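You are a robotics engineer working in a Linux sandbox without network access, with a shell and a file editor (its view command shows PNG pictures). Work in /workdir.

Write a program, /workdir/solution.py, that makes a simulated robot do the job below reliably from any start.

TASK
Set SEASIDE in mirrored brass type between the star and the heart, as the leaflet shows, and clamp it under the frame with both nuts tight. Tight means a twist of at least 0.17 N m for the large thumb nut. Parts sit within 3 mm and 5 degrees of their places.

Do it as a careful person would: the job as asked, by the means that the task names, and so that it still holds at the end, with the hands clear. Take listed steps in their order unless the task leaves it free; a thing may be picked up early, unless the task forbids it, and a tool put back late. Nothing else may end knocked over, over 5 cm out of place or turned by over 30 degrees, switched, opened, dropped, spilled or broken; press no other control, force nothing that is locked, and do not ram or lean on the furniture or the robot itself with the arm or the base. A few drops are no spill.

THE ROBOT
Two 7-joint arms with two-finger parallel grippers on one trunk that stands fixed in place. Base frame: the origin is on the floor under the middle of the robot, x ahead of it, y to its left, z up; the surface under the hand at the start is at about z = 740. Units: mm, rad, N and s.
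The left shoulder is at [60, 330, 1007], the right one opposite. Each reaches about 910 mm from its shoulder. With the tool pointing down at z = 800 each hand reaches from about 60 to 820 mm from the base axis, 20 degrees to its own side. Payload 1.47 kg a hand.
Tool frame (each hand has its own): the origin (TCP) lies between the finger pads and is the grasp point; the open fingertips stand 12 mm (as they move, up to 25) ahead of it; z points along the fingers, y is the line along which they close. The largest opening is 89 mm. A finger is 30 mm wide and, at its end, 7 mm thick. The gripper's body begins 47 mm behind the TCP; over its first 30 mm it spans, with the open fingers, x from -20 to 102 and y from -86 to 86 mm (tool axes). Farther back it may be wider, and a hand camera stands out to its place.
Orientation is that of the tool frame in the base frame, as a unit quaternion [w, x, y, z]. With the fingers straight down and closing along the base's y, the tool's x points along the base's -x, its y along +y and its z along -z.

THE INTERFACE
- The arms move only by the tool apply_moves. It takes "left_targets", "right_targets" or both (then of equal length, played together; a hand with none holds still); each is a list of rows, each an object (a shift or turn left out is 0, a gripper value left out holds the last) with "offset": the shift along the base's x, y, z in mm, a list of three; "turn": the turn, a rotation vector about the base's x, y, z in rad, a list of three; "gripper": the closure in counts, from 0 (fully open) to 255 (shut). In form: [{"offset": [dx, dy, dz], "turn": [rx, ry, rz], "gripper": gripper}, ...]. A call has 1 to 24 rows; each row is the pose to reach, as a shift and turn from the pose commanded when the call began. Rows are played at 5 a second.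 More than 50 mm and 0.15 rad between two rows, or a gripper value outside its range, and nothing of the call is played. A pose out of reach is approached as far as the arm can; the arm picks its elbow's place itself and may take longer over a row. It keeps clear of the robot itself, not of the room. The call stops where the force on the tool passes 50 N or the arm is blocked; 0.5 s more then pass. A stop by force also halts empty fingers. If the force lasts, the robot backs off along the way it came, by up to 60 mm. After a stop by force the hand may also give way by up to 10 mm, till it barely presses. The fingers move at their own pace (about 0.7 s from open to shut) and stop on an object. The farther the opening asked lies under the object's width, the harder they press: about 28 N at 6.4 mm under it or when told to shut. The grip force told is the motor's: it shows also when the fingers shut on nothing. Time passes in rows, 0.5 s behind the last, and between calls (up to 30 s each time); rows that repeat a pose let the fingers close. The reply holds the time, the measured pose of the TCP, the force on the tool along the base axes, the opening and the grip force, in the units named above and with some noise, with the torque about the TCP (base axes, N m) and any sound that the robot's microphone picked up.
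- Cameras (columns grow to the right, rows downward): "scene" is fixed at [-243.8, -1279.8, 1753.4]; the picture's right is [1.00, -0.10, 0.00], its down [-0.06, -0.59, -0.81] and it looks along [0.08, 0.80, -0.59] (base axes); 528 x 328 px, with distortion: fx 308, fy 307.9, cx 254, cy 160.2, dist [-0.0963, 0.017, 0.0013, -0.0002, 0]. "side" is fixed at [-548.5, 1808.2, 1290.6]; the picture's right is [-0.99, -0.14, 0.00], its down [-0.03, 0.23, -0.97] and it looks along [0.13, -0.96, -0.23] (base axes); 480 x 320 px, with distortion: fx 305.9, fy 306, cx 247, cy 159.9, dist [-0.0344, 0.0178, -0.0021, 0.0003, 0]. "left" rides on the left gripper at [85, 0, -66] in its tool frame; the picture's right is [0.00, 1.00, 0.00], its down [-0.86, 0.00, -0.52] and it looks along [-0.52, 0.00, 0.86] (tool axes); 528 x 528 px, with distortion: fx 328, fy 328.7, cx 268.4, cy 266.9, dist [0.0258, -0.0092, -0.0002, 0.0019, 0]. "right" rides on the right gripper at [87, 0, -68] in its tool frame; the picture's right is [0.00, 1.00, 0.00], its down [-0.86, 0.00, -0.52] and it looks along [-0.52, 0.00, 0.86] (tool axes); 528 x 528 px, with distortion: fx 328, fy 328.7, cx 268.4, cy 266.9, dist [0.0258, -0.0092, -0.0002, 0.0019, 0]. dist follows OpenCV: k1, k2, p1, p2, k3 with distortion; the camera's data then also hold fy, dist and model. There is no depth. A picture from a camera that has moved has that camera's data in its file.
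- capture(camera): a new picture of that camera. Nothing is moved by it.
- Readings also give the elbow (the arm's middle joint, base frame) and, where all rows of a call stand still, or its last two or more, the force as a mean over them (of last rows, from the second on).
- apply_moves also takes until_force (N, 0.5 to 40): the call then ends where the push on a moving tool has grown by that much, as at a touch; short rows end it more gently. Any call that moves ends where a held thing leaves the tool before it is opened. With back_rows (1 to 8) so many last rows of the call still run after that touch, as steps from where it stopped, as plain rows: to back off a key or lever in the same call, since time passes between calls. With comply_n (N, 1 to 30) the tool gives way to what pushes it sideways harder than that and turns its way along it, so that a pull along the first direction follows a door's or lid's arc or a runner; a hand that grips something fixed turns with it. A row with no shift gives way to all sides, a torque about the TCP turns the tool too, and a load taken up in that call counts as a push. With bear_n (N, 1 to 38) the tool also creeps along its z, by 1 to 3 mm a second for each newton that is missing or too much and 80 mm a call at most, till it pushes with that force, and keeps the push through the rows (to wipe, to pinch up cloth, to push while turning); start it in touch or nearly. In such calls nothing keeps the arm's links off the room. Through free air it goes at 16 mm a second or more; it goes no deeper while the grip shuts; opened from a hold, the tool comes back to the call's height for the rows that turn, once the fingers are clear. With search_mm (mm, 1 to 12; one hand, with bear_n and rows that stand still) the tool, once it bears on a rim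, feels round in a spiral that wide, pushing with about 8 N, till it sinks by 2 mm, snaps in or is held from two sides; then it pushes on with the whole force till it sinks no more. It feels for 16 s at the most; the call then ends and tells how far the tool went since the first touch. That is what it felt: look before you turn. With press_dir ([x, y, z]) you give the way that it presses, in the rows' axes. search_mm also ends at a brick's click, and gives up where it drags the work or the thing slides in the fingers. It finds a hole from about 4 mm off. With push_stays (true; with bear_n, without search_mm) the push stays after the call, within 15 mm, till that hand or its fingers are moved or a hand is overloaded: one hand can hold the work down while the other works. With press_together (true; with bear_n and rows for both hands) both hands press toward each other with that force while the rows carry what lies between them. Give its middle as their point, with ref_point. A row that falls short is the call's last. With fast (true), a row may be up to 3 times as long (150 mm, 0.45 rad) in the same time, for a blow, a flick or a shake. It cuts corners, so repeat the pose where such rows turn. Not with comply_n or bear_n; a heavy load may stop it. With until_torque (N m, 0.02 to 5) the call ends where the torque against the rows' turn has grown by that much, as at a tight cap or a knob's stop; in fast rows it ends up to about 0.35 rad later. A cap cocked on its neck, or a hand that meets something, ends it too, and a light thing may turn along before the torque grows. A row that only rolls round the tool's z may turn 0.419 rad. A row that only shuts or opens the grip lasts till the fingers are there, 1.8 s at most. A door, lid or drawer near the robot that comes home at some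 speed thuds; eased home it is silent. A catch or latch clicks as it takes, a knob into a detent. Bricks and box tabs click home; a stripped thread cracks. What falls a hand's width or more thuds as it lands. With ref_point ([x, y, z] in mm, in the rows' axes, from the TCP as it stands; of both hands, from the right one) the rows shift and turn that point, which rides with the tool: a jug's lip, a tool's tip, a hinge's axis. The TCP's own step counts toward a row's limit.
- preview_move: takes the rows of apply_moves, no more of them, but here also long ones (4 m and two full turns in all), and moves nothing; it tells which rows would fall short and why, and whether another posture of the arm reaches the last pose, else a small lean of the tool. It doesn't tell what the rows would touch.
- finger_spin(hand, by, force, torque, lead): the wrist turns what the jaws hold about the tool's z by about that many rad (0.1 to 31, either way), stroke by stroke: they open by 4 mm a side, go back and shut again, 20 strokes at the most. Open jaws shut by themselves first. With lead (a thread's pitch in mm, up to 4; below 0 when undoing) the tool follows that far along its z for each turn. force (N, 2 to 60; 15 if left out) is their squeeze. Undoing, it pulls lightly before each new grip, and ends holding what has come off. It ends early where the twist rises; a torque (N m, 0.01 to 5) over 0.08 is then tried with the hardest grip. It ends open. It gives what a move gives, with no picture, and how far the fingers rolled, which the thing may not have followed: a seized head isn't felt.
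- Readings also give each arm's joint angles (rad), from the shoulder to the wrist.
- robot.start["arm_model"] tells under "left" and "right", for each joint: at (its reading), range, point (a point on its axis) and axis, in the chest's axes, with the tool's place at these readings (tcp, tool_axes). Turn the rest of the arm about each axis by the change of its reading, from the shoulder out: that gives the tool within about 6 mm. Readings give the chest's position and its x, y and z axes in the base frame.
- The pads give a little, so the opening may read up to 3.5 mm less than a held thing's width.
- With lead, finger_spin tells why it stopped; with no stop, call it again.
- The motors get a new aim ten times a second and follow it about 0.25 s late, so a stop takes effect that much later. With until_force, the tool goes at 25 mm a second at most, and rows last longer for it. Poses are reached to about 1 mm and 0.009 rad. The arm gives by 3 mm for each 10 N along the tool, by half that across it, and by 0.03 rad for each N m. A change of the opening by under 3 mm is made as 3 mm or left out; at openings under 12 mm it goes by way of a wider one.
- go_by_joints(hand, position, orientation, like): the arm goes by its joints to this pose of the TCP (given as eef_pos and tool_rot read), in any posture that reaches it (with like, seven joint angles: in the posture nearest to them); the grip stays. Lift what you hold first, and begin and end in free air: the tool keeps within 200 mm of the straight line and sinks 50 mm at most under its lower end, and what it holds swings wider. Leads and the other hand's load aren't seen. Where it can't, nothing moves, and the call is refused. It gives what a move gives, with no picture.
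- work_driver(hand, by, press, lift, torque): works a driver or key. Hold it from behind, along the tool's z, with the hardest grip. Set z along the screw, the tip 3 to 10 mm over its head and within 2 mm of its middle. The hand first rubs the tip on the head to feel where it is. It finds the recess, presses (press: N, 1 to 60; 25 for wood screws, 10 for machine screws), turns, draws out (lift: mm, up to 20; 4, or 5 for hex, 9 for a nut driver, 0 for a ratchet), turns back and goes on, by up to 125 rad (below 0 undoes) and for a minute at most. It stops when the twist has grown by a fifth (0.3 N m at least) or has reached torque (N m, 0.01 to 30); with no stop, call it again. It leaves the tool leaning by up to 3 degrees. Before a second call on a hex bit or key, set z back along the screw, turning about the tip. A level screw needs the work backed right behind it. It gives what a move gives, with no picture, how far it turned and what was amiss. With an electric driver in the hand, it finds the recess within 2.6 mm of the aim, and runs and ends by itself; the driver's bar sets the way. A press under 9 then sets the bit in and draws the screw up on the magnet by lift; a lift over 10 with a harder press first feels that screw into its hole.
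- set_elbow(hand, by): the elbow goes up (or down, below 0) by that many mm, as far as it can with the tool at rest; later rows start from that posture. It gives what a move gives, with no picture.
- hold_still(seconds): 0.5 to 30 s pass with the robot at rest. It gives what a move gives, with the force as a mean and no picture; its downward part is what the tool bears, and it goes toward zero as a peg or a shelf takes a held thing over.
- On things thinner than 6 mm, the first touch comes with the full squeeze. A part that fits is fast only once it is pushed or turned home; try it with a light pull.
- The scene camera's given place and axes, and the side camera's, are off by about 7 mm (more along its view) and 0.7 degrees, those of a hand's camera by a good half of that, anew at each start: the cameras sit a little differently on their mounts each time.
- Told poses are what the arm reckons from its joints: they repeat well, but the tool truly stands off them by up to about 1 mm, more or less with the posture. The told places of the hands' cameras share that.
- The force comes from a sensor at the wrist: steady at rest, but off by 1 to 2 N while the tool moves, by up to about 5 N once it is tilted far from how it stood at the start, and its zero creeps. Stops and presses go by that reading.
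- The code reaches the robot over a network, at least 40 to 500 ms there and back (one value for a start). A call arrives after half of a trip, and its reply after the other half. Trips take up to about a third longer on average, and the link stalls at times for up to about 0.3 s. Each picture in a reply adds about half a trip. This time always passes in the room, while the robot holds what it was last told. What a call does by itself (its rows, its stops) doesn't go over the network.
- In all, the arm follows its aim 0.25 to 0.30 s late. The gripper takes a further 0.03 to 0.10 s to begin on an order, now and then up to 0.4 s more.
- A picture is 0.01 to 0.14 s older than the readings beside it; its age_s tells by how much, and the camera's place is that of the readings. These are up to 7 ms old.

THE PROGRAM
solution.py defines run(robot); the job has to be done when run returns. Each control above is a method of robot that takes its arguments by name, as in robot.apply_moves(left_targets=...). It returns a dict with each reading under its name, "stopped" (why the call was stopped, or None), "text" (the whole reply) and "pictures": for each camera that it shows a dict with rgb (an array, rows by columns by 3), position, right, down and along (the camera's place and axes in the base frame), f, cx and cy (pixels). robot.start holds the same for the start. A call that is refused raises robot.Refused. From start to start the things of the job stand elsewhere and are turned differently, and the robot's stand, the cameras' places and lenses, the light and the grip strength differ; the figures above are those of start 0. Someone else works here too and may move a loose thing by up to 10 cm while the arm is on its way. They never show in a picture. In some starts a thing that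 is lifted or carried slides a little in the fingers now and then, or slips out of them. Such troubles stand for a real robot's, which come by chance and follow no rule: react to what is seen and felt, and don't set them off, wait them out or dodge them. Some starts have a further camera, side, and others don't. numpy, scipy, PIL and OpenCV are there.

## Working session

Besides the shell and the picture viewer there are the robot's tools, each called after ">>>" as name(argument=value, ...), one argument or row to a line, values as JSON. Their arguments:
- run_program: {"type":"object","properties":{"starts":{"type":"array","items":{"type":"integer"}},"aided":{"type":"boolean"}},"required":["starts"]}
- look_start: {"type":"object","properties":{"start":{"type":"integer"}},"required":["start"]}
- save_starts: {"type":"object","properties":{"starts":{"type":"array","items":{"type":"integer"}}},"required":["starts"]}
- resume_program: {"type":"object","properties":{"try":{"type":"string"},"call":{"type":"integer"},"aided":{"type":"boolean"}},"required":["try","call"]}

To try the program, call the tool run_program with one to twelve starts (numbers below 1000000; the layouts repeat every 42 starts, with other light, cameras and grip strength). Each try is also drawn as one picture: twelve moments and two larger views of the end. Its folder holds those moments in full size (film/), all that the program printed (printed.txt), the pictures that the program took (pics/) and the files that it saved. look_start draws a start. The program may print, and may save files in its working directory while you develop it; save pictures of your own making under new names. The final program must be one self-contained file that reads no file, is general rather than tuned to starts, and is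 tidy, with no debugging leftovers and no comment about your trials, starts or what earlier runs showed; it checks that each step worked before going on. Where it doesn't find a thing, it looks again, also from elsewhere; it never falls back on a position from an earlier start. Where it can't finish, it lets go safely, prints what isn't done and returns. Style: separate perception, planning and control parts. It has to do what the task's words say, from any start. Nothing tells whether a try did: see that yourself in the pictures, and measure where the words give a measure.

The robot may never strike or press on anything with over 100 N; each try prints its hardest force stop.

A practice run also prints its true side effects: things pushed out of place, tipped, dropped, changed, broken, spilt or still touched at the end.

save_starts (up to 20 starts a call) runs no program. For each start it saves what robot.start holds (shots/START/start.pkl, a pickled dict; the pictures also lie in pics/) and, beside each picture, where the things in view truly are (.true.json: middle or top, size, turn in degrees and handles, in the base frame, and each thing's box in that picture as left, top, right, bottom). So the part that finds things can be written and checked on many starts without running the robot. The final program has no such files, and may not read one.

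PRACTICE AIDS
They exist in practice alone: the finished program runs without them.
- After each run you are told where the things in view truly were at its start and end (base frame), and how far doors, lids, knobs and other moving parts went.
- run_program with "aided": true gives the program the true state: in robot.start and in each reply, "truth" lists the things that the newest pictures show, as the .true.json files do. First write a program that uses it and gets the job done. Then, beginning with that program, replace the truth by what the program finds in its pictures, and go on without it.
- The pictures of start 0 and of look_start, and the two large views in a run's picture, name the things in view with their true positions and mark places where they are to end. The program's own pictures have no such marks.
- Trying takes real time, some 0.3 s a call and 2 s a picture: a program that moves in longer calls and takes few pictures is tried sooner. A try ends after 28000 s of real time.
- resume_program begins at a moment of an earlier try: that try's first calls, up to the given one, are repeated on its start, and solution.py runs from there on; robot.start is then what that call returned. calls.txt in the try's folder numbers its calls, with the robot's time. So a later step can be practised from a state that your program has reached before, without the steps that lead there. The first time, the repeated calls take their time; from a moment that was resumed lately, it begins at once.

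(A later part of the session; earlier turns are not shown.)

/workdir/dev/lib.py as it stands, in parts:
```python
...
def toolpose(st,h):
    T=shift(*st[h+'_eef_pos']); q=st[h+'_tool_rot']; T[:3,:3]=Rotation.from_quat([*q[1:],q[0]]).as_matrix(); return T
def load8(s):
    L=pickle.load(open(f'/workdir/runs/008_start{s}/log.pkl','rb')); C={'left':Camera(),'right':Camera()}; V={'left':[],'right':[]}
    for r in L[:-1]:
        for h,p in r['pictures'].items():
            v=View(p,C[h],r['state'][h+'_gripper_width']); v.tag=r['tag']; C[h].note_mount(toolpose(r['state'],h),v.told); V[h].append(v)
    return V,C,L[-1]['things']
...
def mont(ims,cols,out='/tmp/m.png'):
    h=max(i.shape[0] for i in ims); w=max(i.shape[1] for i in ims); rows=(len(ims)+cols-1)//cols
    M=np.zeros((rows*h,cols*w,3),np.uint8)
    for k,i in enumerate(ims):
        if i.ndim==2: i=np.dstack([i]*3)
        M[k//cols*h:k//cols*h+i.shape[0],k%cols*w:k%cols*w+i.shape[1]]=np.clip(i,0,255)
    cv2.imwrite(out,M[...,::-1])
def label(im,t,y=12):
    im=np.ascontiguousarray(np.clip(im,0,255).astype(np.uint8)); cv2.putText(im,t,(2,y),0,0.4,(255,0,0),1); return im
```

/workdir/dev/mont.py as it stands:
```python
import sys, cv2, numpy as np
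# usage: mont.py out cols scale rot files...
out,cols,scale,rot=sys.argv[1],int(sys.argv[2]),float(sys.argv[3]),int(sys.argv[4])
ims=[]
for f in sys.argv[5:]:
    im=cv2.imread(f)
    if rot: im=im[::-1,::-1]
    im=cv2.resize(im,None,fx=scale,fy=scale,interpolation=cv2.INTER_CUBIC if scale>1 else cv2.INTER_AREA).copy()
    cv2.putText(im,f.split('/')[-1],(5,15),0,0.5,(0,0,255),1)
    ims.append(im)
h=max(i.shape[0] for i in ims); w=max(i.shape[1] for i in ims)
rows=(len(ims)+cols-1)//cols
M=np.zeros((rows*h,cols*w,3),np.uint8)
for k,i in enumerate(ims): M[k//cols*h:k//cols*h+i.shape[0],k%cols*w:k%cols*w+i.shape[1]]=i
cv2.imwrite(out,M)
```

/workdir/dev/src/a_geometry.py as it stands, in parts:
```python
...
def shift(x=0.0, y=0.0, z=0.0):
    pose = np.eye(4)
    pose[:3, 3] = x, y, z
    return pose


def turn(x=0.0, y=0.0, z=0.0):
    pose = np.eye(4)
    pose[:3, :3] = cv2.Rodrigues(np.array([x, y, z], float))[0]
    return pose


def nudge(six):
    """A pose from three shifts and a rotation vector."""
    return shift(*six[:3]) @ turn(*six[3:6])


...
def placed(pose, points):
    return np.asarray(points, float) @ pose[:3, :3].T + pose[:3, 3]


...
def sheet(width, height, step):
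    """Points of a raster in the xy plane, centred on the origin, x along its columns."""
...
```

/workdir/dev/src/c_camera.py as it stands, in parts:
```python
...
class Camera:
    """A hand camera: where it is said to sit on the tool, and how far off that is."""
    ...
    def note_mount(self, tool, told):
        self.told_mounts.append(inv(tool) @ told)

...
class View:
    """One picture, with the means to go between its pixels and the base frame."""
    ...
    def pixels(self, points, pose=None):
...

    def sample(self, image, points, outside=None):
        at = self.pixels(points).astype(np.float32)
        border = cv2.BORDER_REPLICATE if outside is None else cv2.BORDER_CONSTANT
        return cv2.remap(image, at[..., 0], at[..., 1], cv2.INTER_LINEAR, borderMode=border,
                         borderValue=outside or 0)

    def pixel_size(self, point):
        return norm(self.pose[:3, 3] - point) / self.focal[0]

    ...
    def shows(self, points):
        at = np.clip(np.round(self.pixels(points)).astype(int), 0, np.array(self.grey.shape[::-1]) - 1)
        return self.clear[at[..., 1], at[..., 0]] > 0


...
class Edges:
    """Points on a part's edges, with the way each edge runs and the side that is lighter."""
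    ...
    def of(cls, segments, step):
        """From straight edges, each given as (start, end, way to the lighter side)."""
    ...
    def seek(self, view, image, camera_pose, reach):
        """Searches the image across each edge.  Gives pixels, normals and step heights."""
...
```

```bash
cd /workdir && ls runs/007_start0/pics/*.png | tr '\n' ' '; sed -n 1,60p dev/e3.py
```

```text
runs/007_start0/pics/000_left.png runs/007_start0/pics/000_right.png runs/007_start0/pics/000_scene.png runs/007_start0/pics/000_side.png runs/007_start0/pics/003_right.png runs/007_start0/pics/007_right.png runs/007_start0/pics/009_right.png runs/007_start0/pics/012_right.png runs/007_start0/pics/017_right.png runs/007_start0/pics/022_left.png runs/007_start0/pics/025_left.png runs/007_start0/pics/027_left.png runs/007_start0/pics/029_left.png runs/007_start0/pics/033_left.png runs/007_start0/pics/035_left.png runs/007_start0/pics/039_left.png runs/007_start0/pics/084_left.png def run(robot):
    b=Bot(robot); D=np.radians
    L,R=Arm(b,'left'),Arm(b,'right')
    Ry=lambda a: rz(D(a))@DOWN
    R.joints([599,30,850],Ry(44-180)); R.grip(72); R.snap()
    R.to([599,30,762]); R.grip(0); R.snap()
    R.by([0,0,30],step=8,hold=3); print(truth(R.snap(),'type holder'))
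    R.to([430,0,792],Ry(-90),step=20,astep=0.08,hold=3); print(truth(R.snap(),'type holder'))
    R.by([0,0,-40],step=4,until_force=8); R.grip(72); R.by([0,0,80]); r=R.snap(); print(truth(r,'type holder'))
    R.joints([400,-330,950],Ry(-60))
    (c,yaw,_),=truth(r,'type holder'); c=np.array(c); A=rz(D(yaw))
    # heart
    L.joints([540,278,830],Ry(-85+180)); L.grip(36); L.snap()
    off=rz(D(-85))@[6.5,0,0]
    L.to(np.array([540,278,782])+off); L.snap(); L.grip(0); L.snap()
    L.by([0,0,50]); print(truth(L.snap(),'heart type'))
    p=c+A@[-84.8+6.5,0,0]; p[2]=830
    L.joints(p,Ry(yaw+180)); L.by([0,0,-30]); print(truth(L.snap(),'heart type'))
    L.by([0,0,-14],step=2,until_force=4); print(truth(L.snap(),'heart type'))
    L.grip(32); L.by([0,0,40]); print(truth(L.snap(),'heart type'))
    # E with an error of 1.5 mm
    L.joints([540,398,830],Ry(-82+180)); L.grip(36)
    off=rz(D(-82))@[6.5,0,0]
    L.to(np.array([540,398,782])+off); L.grip(0); L.by([0,0,50])
    p=c+A@[-63.6+6.5,0,0]; p[2]=830
    L.joints(p,Ry(yaw+180)); 
    for e in ([0,2.0],[0,1.2],[0,0.6],[0,-0.6],[0,-1.2],[0,-2.0],[2,0],[1.2,0],[0.6,0],[-0.6,0]):
        q=c+A@[-63.6+6.5+e[0],e[1],0]; q[2]=799
        L.to(q,Ry(yaw+180)); print(e); L.by([0,0,-12],step=2,until_force=4); L.by([0,0,9])
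    L.snap()
    b.save()
```

```bash
cd /workdir/runs/007_start0/pics && python3 /workdir/dev/mont.py /tmp/m.png 3 1 0 022_left.png 027_left.png 029_left.png 033_left.png 035_left.png 084_left.png
```

```text
(no output)
```

View /tmp/m.png

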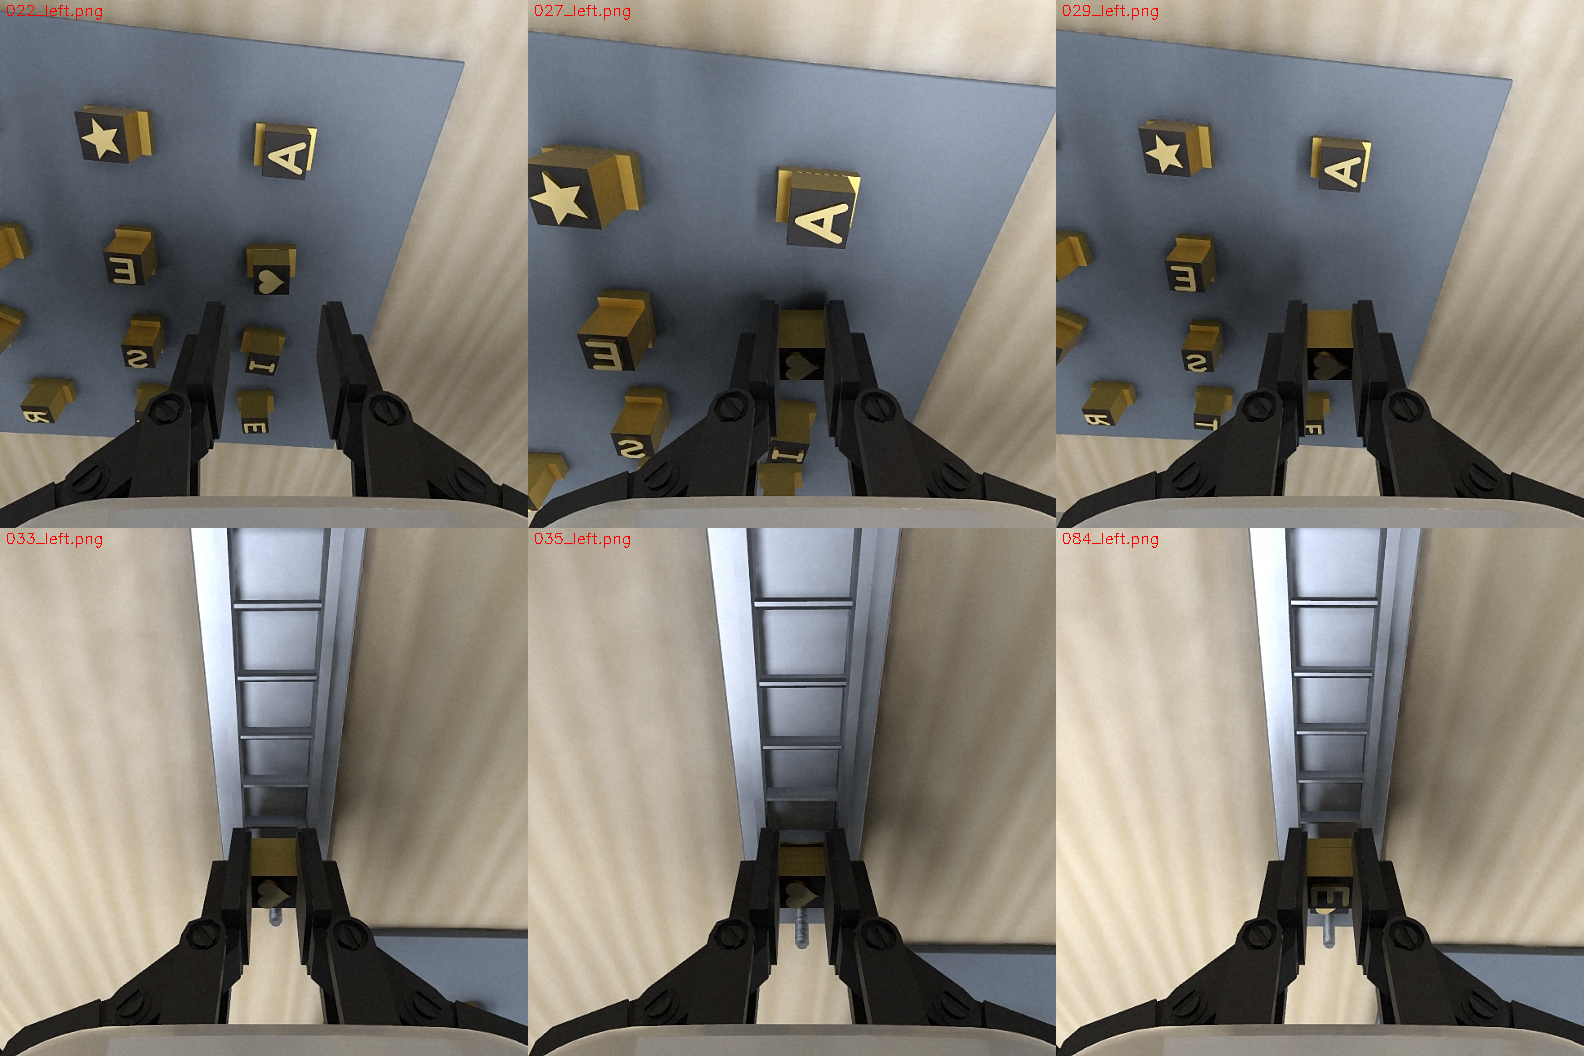

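```bash
cd /workdir/dev && cat > t14.py <<'EOF'
from lib import *
D=pickle.load(open('cal3.pkl','rb')); U=np.array([1,1,1,.01745,.01745,.01745]); ims=[]
for i,s in enumerate((101,102,103,109,111,114)):
    V,C,T=load8(s); C['left'].error=nudge(D[2*i]['m']*U); C['right'].error=nudge(D[2*i+1]['m']*U)
    a,b=[v for v in V['left'] if v.tag=='over']; c=V['right'][0]
    bd=[t for t in T if t['name']=='type board'][0]['centre']; ty=[t['centre'][0] for t in T if t['name'].endswith(' type')]
    best=[]
    for x0 in np.arange(bd[0]+130,bd[0]+200,2.):
        for lean in np.arange(10,56,2.5):
            P=placed(shift(x0,40,740)@turn(y=radians(lean-90))@shift(110,0,0),sheet(200,300,2.))
            ok=a.shows(P)&b.shows(P)
            best.append((np.corrcoef(a.sample(a.grey,P)[ok],b.sample(b.grey,P)[ok])[0,1],x0,lean))
    sc,x0,lean=max(best); print(s,bd,max(ty),'leaflet',x0,lean,round(sc,2),[ (t['name'],t['centre']) for t in T if not t['name'].endswith('type')][1:])
    P=placed(shift(600,0,740),sheet(800,1400,3.)); n=sum(v.shows(P)[...,None]*1. for v in (a,b,c))
    ims.append(sum(v.sample(v.rgb,P)*v.shows(P)[...,None] for v in (a,b,c))/np.maximum(n,1))
mont([i[::-1] for i in ims],6)
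EOF
python3 t14.py
```

```text
101 [660.0, 320.0, 744.0] 734.0 leaflet 822.0 30.0 0.99 [('clamp frame', [717.0, -301.0, 759.0]), ('large thumb nut', [620.0, -227.0, 758.0]), ('large thumb nut', [617.0, -307.0, 758.0]), ('clamp board', [662.0, -299.0, 748.0]), ('type board', [660.0, 320.0, 744.0]), ('red tape gun', [449.0, -628.0, 769.0]), ('eyelet tin', [565.0, -525.0, 755.0]), ('title stamp leaflet', [926.0, 6.0, 873.0]), ('type holder', [400.0, 8.0, 760.0])]
102 [610.0, 220.0, 744.0] 684.0 leaflet 774.0 30.0 0.92 [('clamp frame', [656.0, -381.0, 759.0]), ('large thumb nut', [556.0, -311.0, 758.0]), ('large thumb nut', [543.0, -410.0, 758.0]), ('type board', [610.0, 220.0, 744.0]), ('eyelet tin', [515.0, -625.0, 755.0]), ('title stamp leaflet', [871.0, -65.0, 873.0]), ('clamp board', [601.0, -381.0, 748.0]), ('type holder', [400.0, -90.0, 760.0])]
103 [610.0, 270.0, 744.0] 684.0 leaflet 770.0 30.0 0.98 [('clamp frame', [647.0, -305.0, 759.0]), ('large thumb nut', [549.0, -232.0, 758.0]), ('large thumb nut', [546.0, -312.0, 758.0]), ('type board', [610.0, 270.0, 744.0]), ('clamp board', [592.0, -303.0, 748.0]), ('eyelet tin', [515.0, -575.0, 755.0]), ('red tape gun', [399.0, -678.0, 769.0]), ('title stamp leaflet', [868.0, -3.0, 873.0]), ('type holder', [400.0, -20.0, 760.0])]
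109 [660.0, 220.0, 744.0] 752.0 leaflet 826.0 27.5 0.92 [('clamp frame', [716.0, -412.0, 759.0]), ('large thumb nut', [614.0, -346.0, 758.0]), ('large thumb nut', [617.0, -394.0, 758.0]), ('type board', [660.0, 220.0, 744.0]), ('eyelet tin', [565.0, -625.0, 755.0]), ('red tape gun', [449.0, -727.0, 769.0]), ('title stamp leaflet', [920.0, -80.0, 873.0]), ('clamp board', [661.0, -414.0, 748.0]), ('type holder', [399.0, -98.0, 760.0])]
111 [610.0, 220.0, 744.0] 700.0 leaflet 782.0 27.5 0.87 [('clamp frame', [667.0, -379.0, 759.0]), ('large thumb nut', [568.0, -308.0, 758.0]), ('large thumb nut', [555.0, -363.0, 758.0]), ('type board', [610.0, 220.0, 744.0]), ('eyelet tin', [515.0, -625.0, 755.0]), ('title stamp leaflet', [873.0, -100.0, 873.0]), ('clamp board', [612.0, -379.0, 748.0]), ('type holder', [400.0, -82.0, 760.0])]
114 [610.0, 220.0, 744.0] 700.0 leaflet 772.0 27.5 0.9 [('clamp frame', [662.0, -340.0, 756.0]), ('large thumb nut', [540.0, -275.0, 758.0]), ('large thumb nut', [544.0, -355.0, 758.0]), ('clamp board', [589.0, -343.0, 748.0]), ('type board', [610.0, 220.0, 744.0]), ('eyelet tin', [515.0, -625.0, 755.0]), ('title stamp leaflet', [874.0, -72.0, 873.0]), ('type holder', [399.0, -61.0, 760.0])]
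```

View /tmp/m.png

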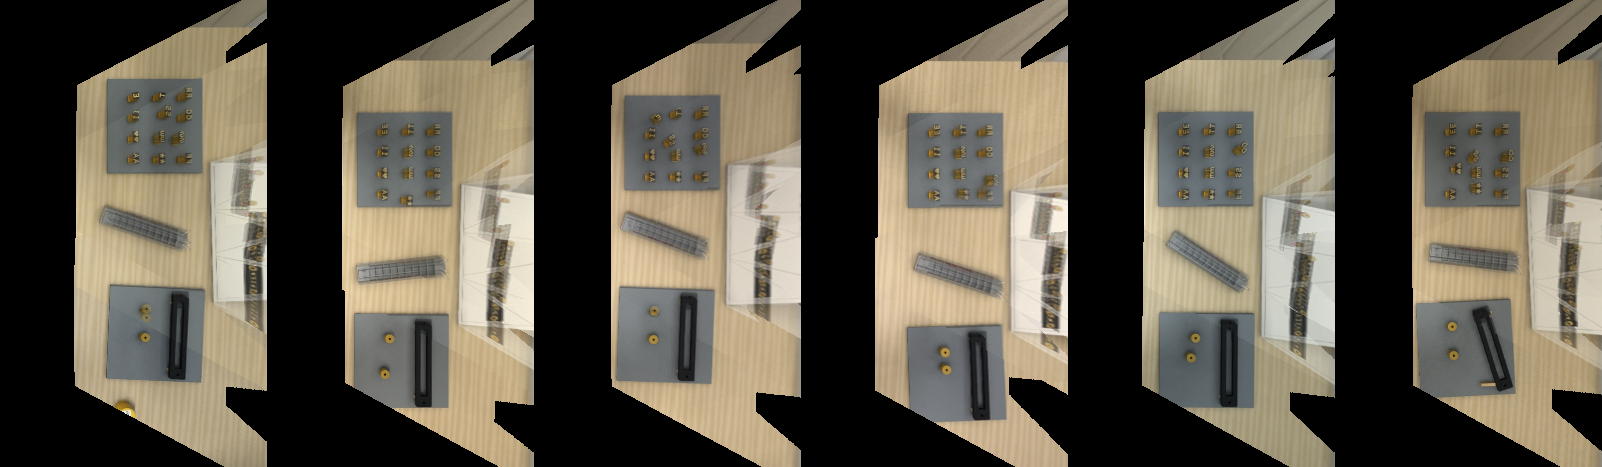

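```bash
cd /workdir/dev && cat > t15.py <<'EOF'
from lib import *
import json
rows=[]; ims=[]
for s in range(44):
    st=pickle.load(open(f'../shots/{s}/start.pkl','rb')); T={}
    for f in glob.glob(f'../shots/{s}/pics/*.true.json'):
        d=json.load(open(f)); d=d if isinstance(d,list) else d['things']
        for t in d:
            if 'centre' in t: T[(t['name'],tuple(t['centre']))]=t
    for h in('left','right'):
        c=Camera(); v=View(st['pictures'][h],c,89); c.note_mount(toolpose(st,h),v.told)
        def col(P):
            ok=v.shows(P)
            if ok.sum()<5: return [np.nan]*2
            q=np.median(v.sample(v.rgb,P)[ok],0); return (q[0]-q[2])/q.sum(),q.mean()
        b=[t for t in T.values() if t['name'] in('type board','clamp board')]
        B=np.vstack([placed(shift(*t['centre'][:2],747),sheet(260,260,10.)) for t in b])
        rows.append([*col(placed(shift(400,0,740),sheet(80,900,10.))),*col(B)])
        for t in T.values():
            if 'nut' in t['name']:
                P=placed(shift(*t['centre'][:2],768),sheet(60,60,0.6))
                if v.shows(P).mean()>0.9: ims.append(label(v.sample(v.rgb,P),str(s)))
rows=np.array(rows); print(np.nanpercentile(rows,[0,5,50,95,100],axis=0).round(3), np.isfinite(rows).sum(0))
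mont(ims,14)
EOF
python3 t15.py
```

```text
Traceback (most recent call last):
  File "/workdir/dev/t15.py", line 17, in <module>
    B=np.vstack([placed(shift(*t['centre'][:2],747),sheet(260,260,10.)) for t in b])
ValueError: need at least one array to concatenate
```

View /tmp/m.png

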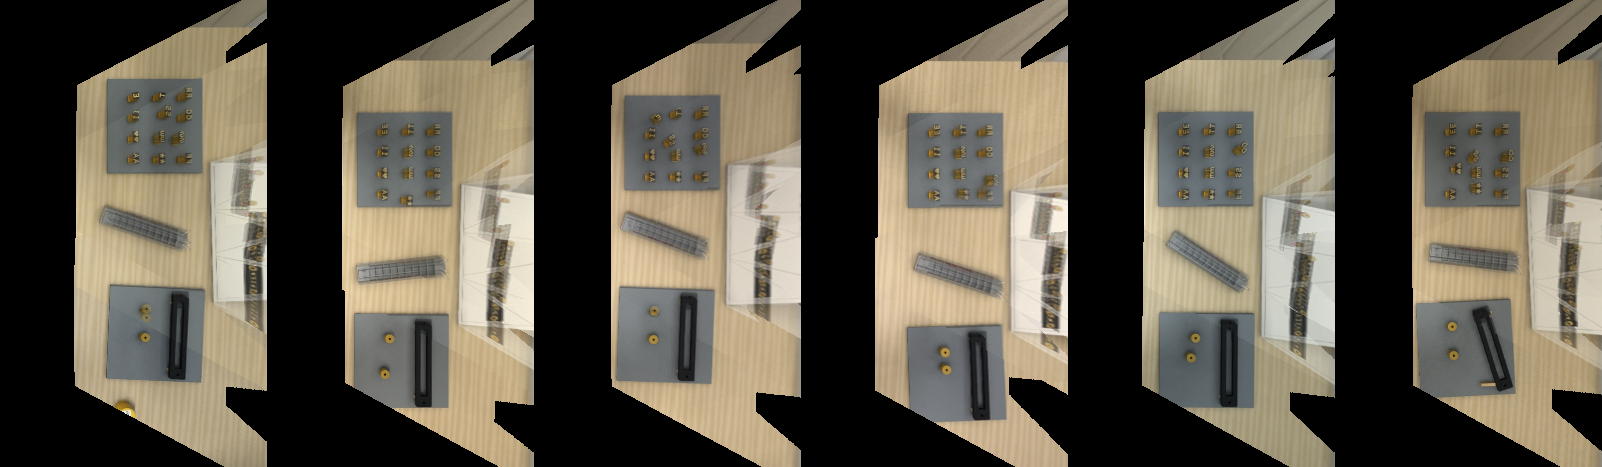

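```bash
cd /workdir/dev && sed -i "s/B=np.vstack(\[placed(shift(\*t\['centre'\]\[:2\],747),sheet(260,260,10.)) for t in b\])/B=np.vstack([placed(shift(*t['centre'][:2],747),sheet(260,260,10.)) for t in b]+[sheet(260,260,10.)-5000])/" t15.py && python3 t15.py
```

```text
[[  0.05 142.9   -0.07  75.47]
 [  0.07 154.68  -0.05  83.16]
 [  0.1  180.96  -0.02  96.85]
 [  0.14 206.61   0.02 113.86]
 [  0.15 228.52   0.04 136.09]] [87 87 76 76]
```

View /tmp/m.png

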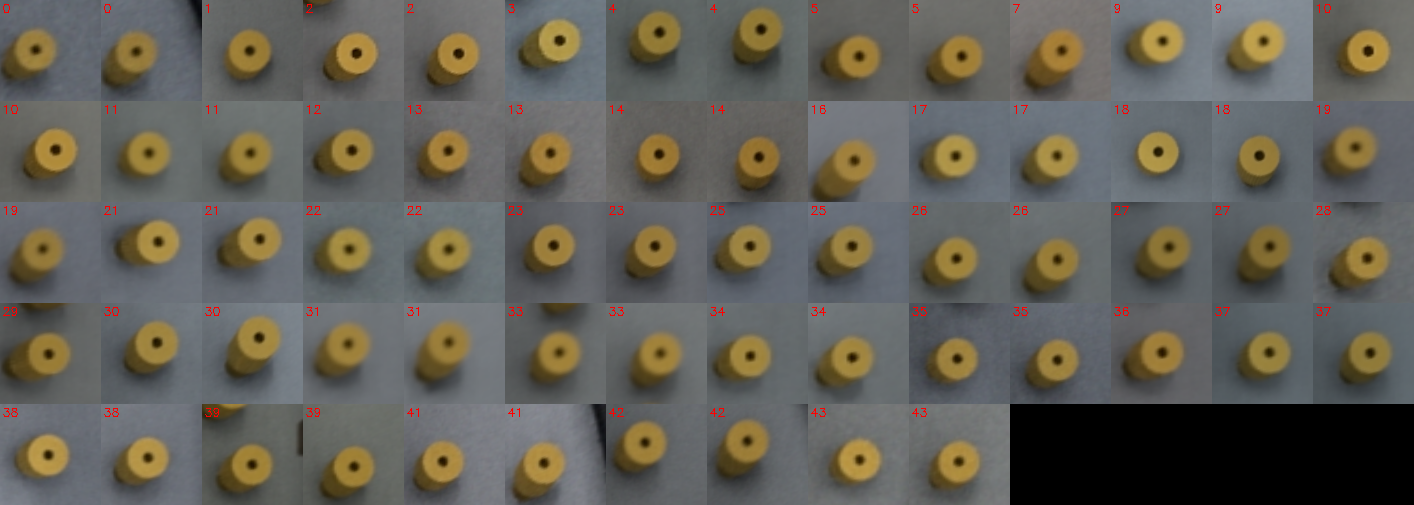

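```bash
cd /workdir/dev && cat >> src/c_camera.py <<'EOF'

    def fit(self, view, image, camera_pose, count, reaches):
        """Adjusts so many values, of about unit spread, till the edges lie on steps in the image.

        camera_pose gives the camera's pose in the edges' frame for such values.  Returns the
        values, and for each point whether it found its edge.
        """
        values = np.zeros(count)
        for reach in reaches:
            found, normal, height = self.seek(view, image, camera_pose(values), reach)
            strong = height > 0.25 * np.percentile(height, 75)

            def misfit(trial):
                return ((view.pixels(self.points, camera_pose(trial)) - found) * normal).sum(1)

            values = least_squares(lambda trial: np.r_[misfit(trial)[strong], 0.3 * trial], values,
                                   loss='soft_l1', f_scale=0.15 * reach).x
        return values, strong & (np.abs(misfit(values)) < 1.0)


FINGER_OUTLINE = [((11, 43.42, 8.95), (-11, 43.42, 8.95), (0, 0, 1)),
                  ((-12.12, 43.42, 7), (-12.12, 43.42, -18), (-1, 0, 0)),
                  ((16, 51.33, 7), (16, 51.33, -1), (0, 1, 0)),
                  ((16, 47.7, 9.61), (16, 50.5, 9.61), (0, 0, 1)),
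                  ((12, 55.22, -4), (12, 55.32, -18), (0, 1, 0))]


def calibrate(views):
    """Finds the camera's true place from the outline of the open fingers in its pictures.

    Returns the share of that outline that was found.
    """
    view = views[-1]
    camera = view.camera
    mount = camera.told_mount
    lightest = np.max([cv2.GaussianBlur(v.grey, (0, 0), 0.5) for v in views], 0)
    edges = Edges.of([*FINGER_OUTLINE, *(np.array(FINGER_OUTLINE) * (1, -1, 1))], 0.8)
    spread = np.array([2, 2, 6, 0.002, 0.002, 0.002])
    steps = [shift(x, y, z) for x in np.arange(-5, 5.1) for y in np.arange(-6, 6.1) for z in np.arange(-18, 18.1, 2)]
    outside, inside = (edges.points + side * edges.lighter for side in (0.6, -0.6))

    def contrast(step):
        light, dark = (view.sample(lightest, points[None], mount @ step) for points in (outside, inside))
        return np.mean((light - dark) / (light + dark + 20))

    start = max(steps, key=contrast)
    values, found = edges.fit(view, lightest, lambda v: mount @ start @ nudge(v * spread), 6, (6, 3, 2))
    camera.error = start @ nudge(values * spread)
    return found.mean()
EOF
python3 - <<'EOF'
s=open('src/c_camera.py').read()
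a=s.index("    def sample("); b=s.index("    def pixel_size")
s=s[:a]+'''    def sample(self, image, points, pose=None):
        at = self.pixels(points, pose).astype(np.float32)
        return cv2.remap(image, at[..., 0], at[..., 1], cv2.INTER_LINEAR, borderMode=cv2.BORDER_REPLICATE)

'''+s[b:]
open('src/c_camera.py','w').write(s)
EOF
cat > t16.py <<'EOF'
from lib import *
D=pickle.load(open('cal3.pkl','rb')); x=pickle.load(open('cal4.pkl','rb')); ms=x[8:].reshape(-1,6); U=np.array([1,1,1,.01745,.01745,.01745])
for i,s in enumerate((101,102,103,109,111,114)):
    V,C,T=load8(s)
    for j,h in enumerate(V):
        for vs in (V[h][:1],V[h][:3],V[h][2:3]):
            t=time.time(); f=calibrate(vs); E=C[h].error; ref=nudge(ms[2*i+j]*U); M=C[h].told_mount
            d=M@E@inv(M@ref)
            print(s,h[0],'%.2f'%f,'rot',np.degrees(Rotation.from_matrix(d[:3,:3]).as_rotvec()),'at',placed(d,[0,0,45])-[0,0,45],placed(d,[86,0,70])-[86,0,70],'%.1f'%(time.time()-t))
EOF
python3 t16.py
```

```text
101 l 0.97 rot [-0.11 -0.03 -0.13] at [-0.02  0.04 -0.01] [-0.04 -0.11  0.04] 0.4
101 l 1.00 rot [-0.1  -0.02 -0.12] at [-0.01  0.03 -0.01] [-0.02 -0.12  0.02] 0.4
101 l 0.98 rot [-0.05 -0.05 -0.07] at [-0.06 -0.01 -0.  ] [-0.08 -0.09  0.07] 0.4
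101 r 0.95 rot [0.1  0.17 0.09] at [ 0.16 -0.04  0.01] [ 0.23  0.05 -0.24] 0.3
101 r 1.00 rot [0.1  0.19 0.1 ] at [ 0.18 -0.05 -0.  ] [ 0.26  0.06 -0.29] 0.4
101 r 0.92 rot [0.09 0.23 0.1 ] at [ 0.23 -0.03 -0.03] [ 0.33  0.09 -0.38] 0.4
102 l 0.98 rot [-0.14  0.08 -0.16] at [0.07 0.05 0.01] [ 0.1  -0.13 -0.12] 0.4
102 l 1.00 rot [-0.17  0.03 -0.19] at [ 0.01  0.06 -0.01] [ 0.02 -0.15 -0.05] 0.4
102 l 0.99 rot [-0.14  0.11 -0.2 ] at [ 0.09  0.02 -0.05] [ 0.13 -0.21 -0.21] 0.4
102 r 1.00 rot [-0.03  0.03 -0.06] at [ 0.07 -0.04 -0.02] [ 0.08 -0.12 -0.06] 0.5
102 r 1.00 rot [-0.04  0.01 -0.09] at [ 0.03 -0.02 -0.01] [ 0.04 -0.14 -0.02] 0.4
102 r 0.92 rot [-0.01 -0.04 -0.02] at [-0.03  0.    0.03] [-0.04 -0.02  0.08] 0.4
103 l 0.94 rot [-0.25 -0.18 -0.25] at [-0.17  0.11  0.03] [-0.25 -0.15  0.3 ] 0.4
103 l 0.98 rot [-0.22 -0.19 -0.2 ] at [-0.18  0.12  0.05] [-0.27 -0.08  0.34] 0.4
103 l 0.97 rot [-0.17 -0.04 -0.22] at [-0.07  0.08  0.04] [-0.08 -0.17  0.1 ] 0.4
103 r 0.96 rot [0.1  0.01 0.07] at [ 0.02 -0.05  0.04] [0.03 0.   0.02] 0.4
103 r 1.00 rot [ 0.1  -0.01  0.08] at [-0.   -0.04  0.06] [-0.01  0.05  0.08] 0.4
103 r 0.93 rot [ 0.09 -0.08  0.1 ] at [-0.06 -0.03  0.01] [-0.1   0.08  0.14] 0.4
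109 l 0.99 rot [-0.16 -0.02 -0.15] at [-0.03  0.09  0.03] [-0.04 -0.07  0.06] 0.4
109 l 1.00 rot [-0.16  0.   -0.17] at [-0.02  0.08  0.04] [-0.02 -0.09  0.04] 0.4
109 l 1.00 rot [-0.18  0.12 -0.25] at [0.12 0.08 0.01] [ 0.17 -0.22 -0.17] 0.5
109 r 0.98 rot [0.13 0.06 0.12] at [ 0.02 -0.05  0.06] [ 0.05  0.07 -0.03] 0.4
109 r 1.00 rot [0.11 0.05 0.09] at [ 0.03 -0.05  0.03] [ 0.05  0.04 -0.04] 0.4
109 r 0.95 rot [ 0.05  0.14 -0.  ] at [ 0.12 -0.07  0.06] [ 0.18 -0.09 -0.15] 0.4
111 l 1.00 rot [-0.06  0.01 -0.08] at [0.01 0.02 0.04] [ 0.01 -0.07  0.02] 0.4
111 l 1.00 rot [-0.06  0.01 -0.08] at [0.02 0.02 0.03] [ 0.02 -0.08  0.01] 0.4
111 l 1.00 rot [-0.05  0.02 -0.08] at [0.02 0.01 0.01] [ 0.03 -0.09 -0.02] 0.4
111 r 0.99 rot [0.02 0.17 0.01] at [ 0.14 -0.03  0.03] [ 0.22 -0.02 -0.23] 0.4
111 r 1.00 rot [0.02 0.19 0.  ] at [ 0.19 -0.03  0.01] [ 0.27 -0.04 -0.28] 0.4
111 r 0.97 rot [0.01 0.2  0.02] at [0.17 0.01 0.01] [ 0.26  0.03 -0.3 ] 0.4
114 l 0.99 rot [0.02 0.09 0.04] at [ 0.09  0.   -0.01] [ 0.12  0.05 -0.14] 0.4
114 l 1.00 rot [0.02 0.11 0.04] at [ 0.1 -0.  -0. ] [ 0.15  0.05 -0.18] 0.4
114 l 0.97 rot [-0.03  0.2  -0.08] at [ 0.19  0.01 -0.01] [ 0.28 -0.09 -0.32] 0.4
114 r 0.99 rot [ 0.01 -0.15 -0.04] at [-0.15 -0.01  0.06] [-0.21 -0.07  0.28] 0.4
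114 r 1.00 rot [ 0.03 -0.17  0.01] at [-0.19 -0.01  0.06] [-0.27 -0.01  0.32] 0.4
114 r 0.98 rot [ 0.05 -0.16  0.03] at [-0.18 -0.04  0.06] [-0.24 -0.01  0.29] 0.4
```

```bash
cd /workdir/dev && cat >> lib.py <<'EOF'
def load6():
    L=pickle.load(open('/workdir/runs/006_start0/log.pkl','rb')); C={'left':Camera(),'right':Camera()}; V={'left':[],'right':[]}
    for r in L:
        for h,p in r['pictures'].items():
            if 'state' not in r: continue
            v=View(p,C[h],r['state'][h+'_gripper_width']); C[h].note_mount(toolpose(r['state'],h),v.told); V[h].append(v)
    for h in V: calibrate(V[h][:4])
    return V,C
EOF
cat > t17.py <<'EOF'
from lib import *
V,C=load6()
mont([label(v.rgb,str(i+12)) for i,v in enumerate(V['right'][12:18])],3)
EOF
python3 t17.py
```

```text
(no output)
```

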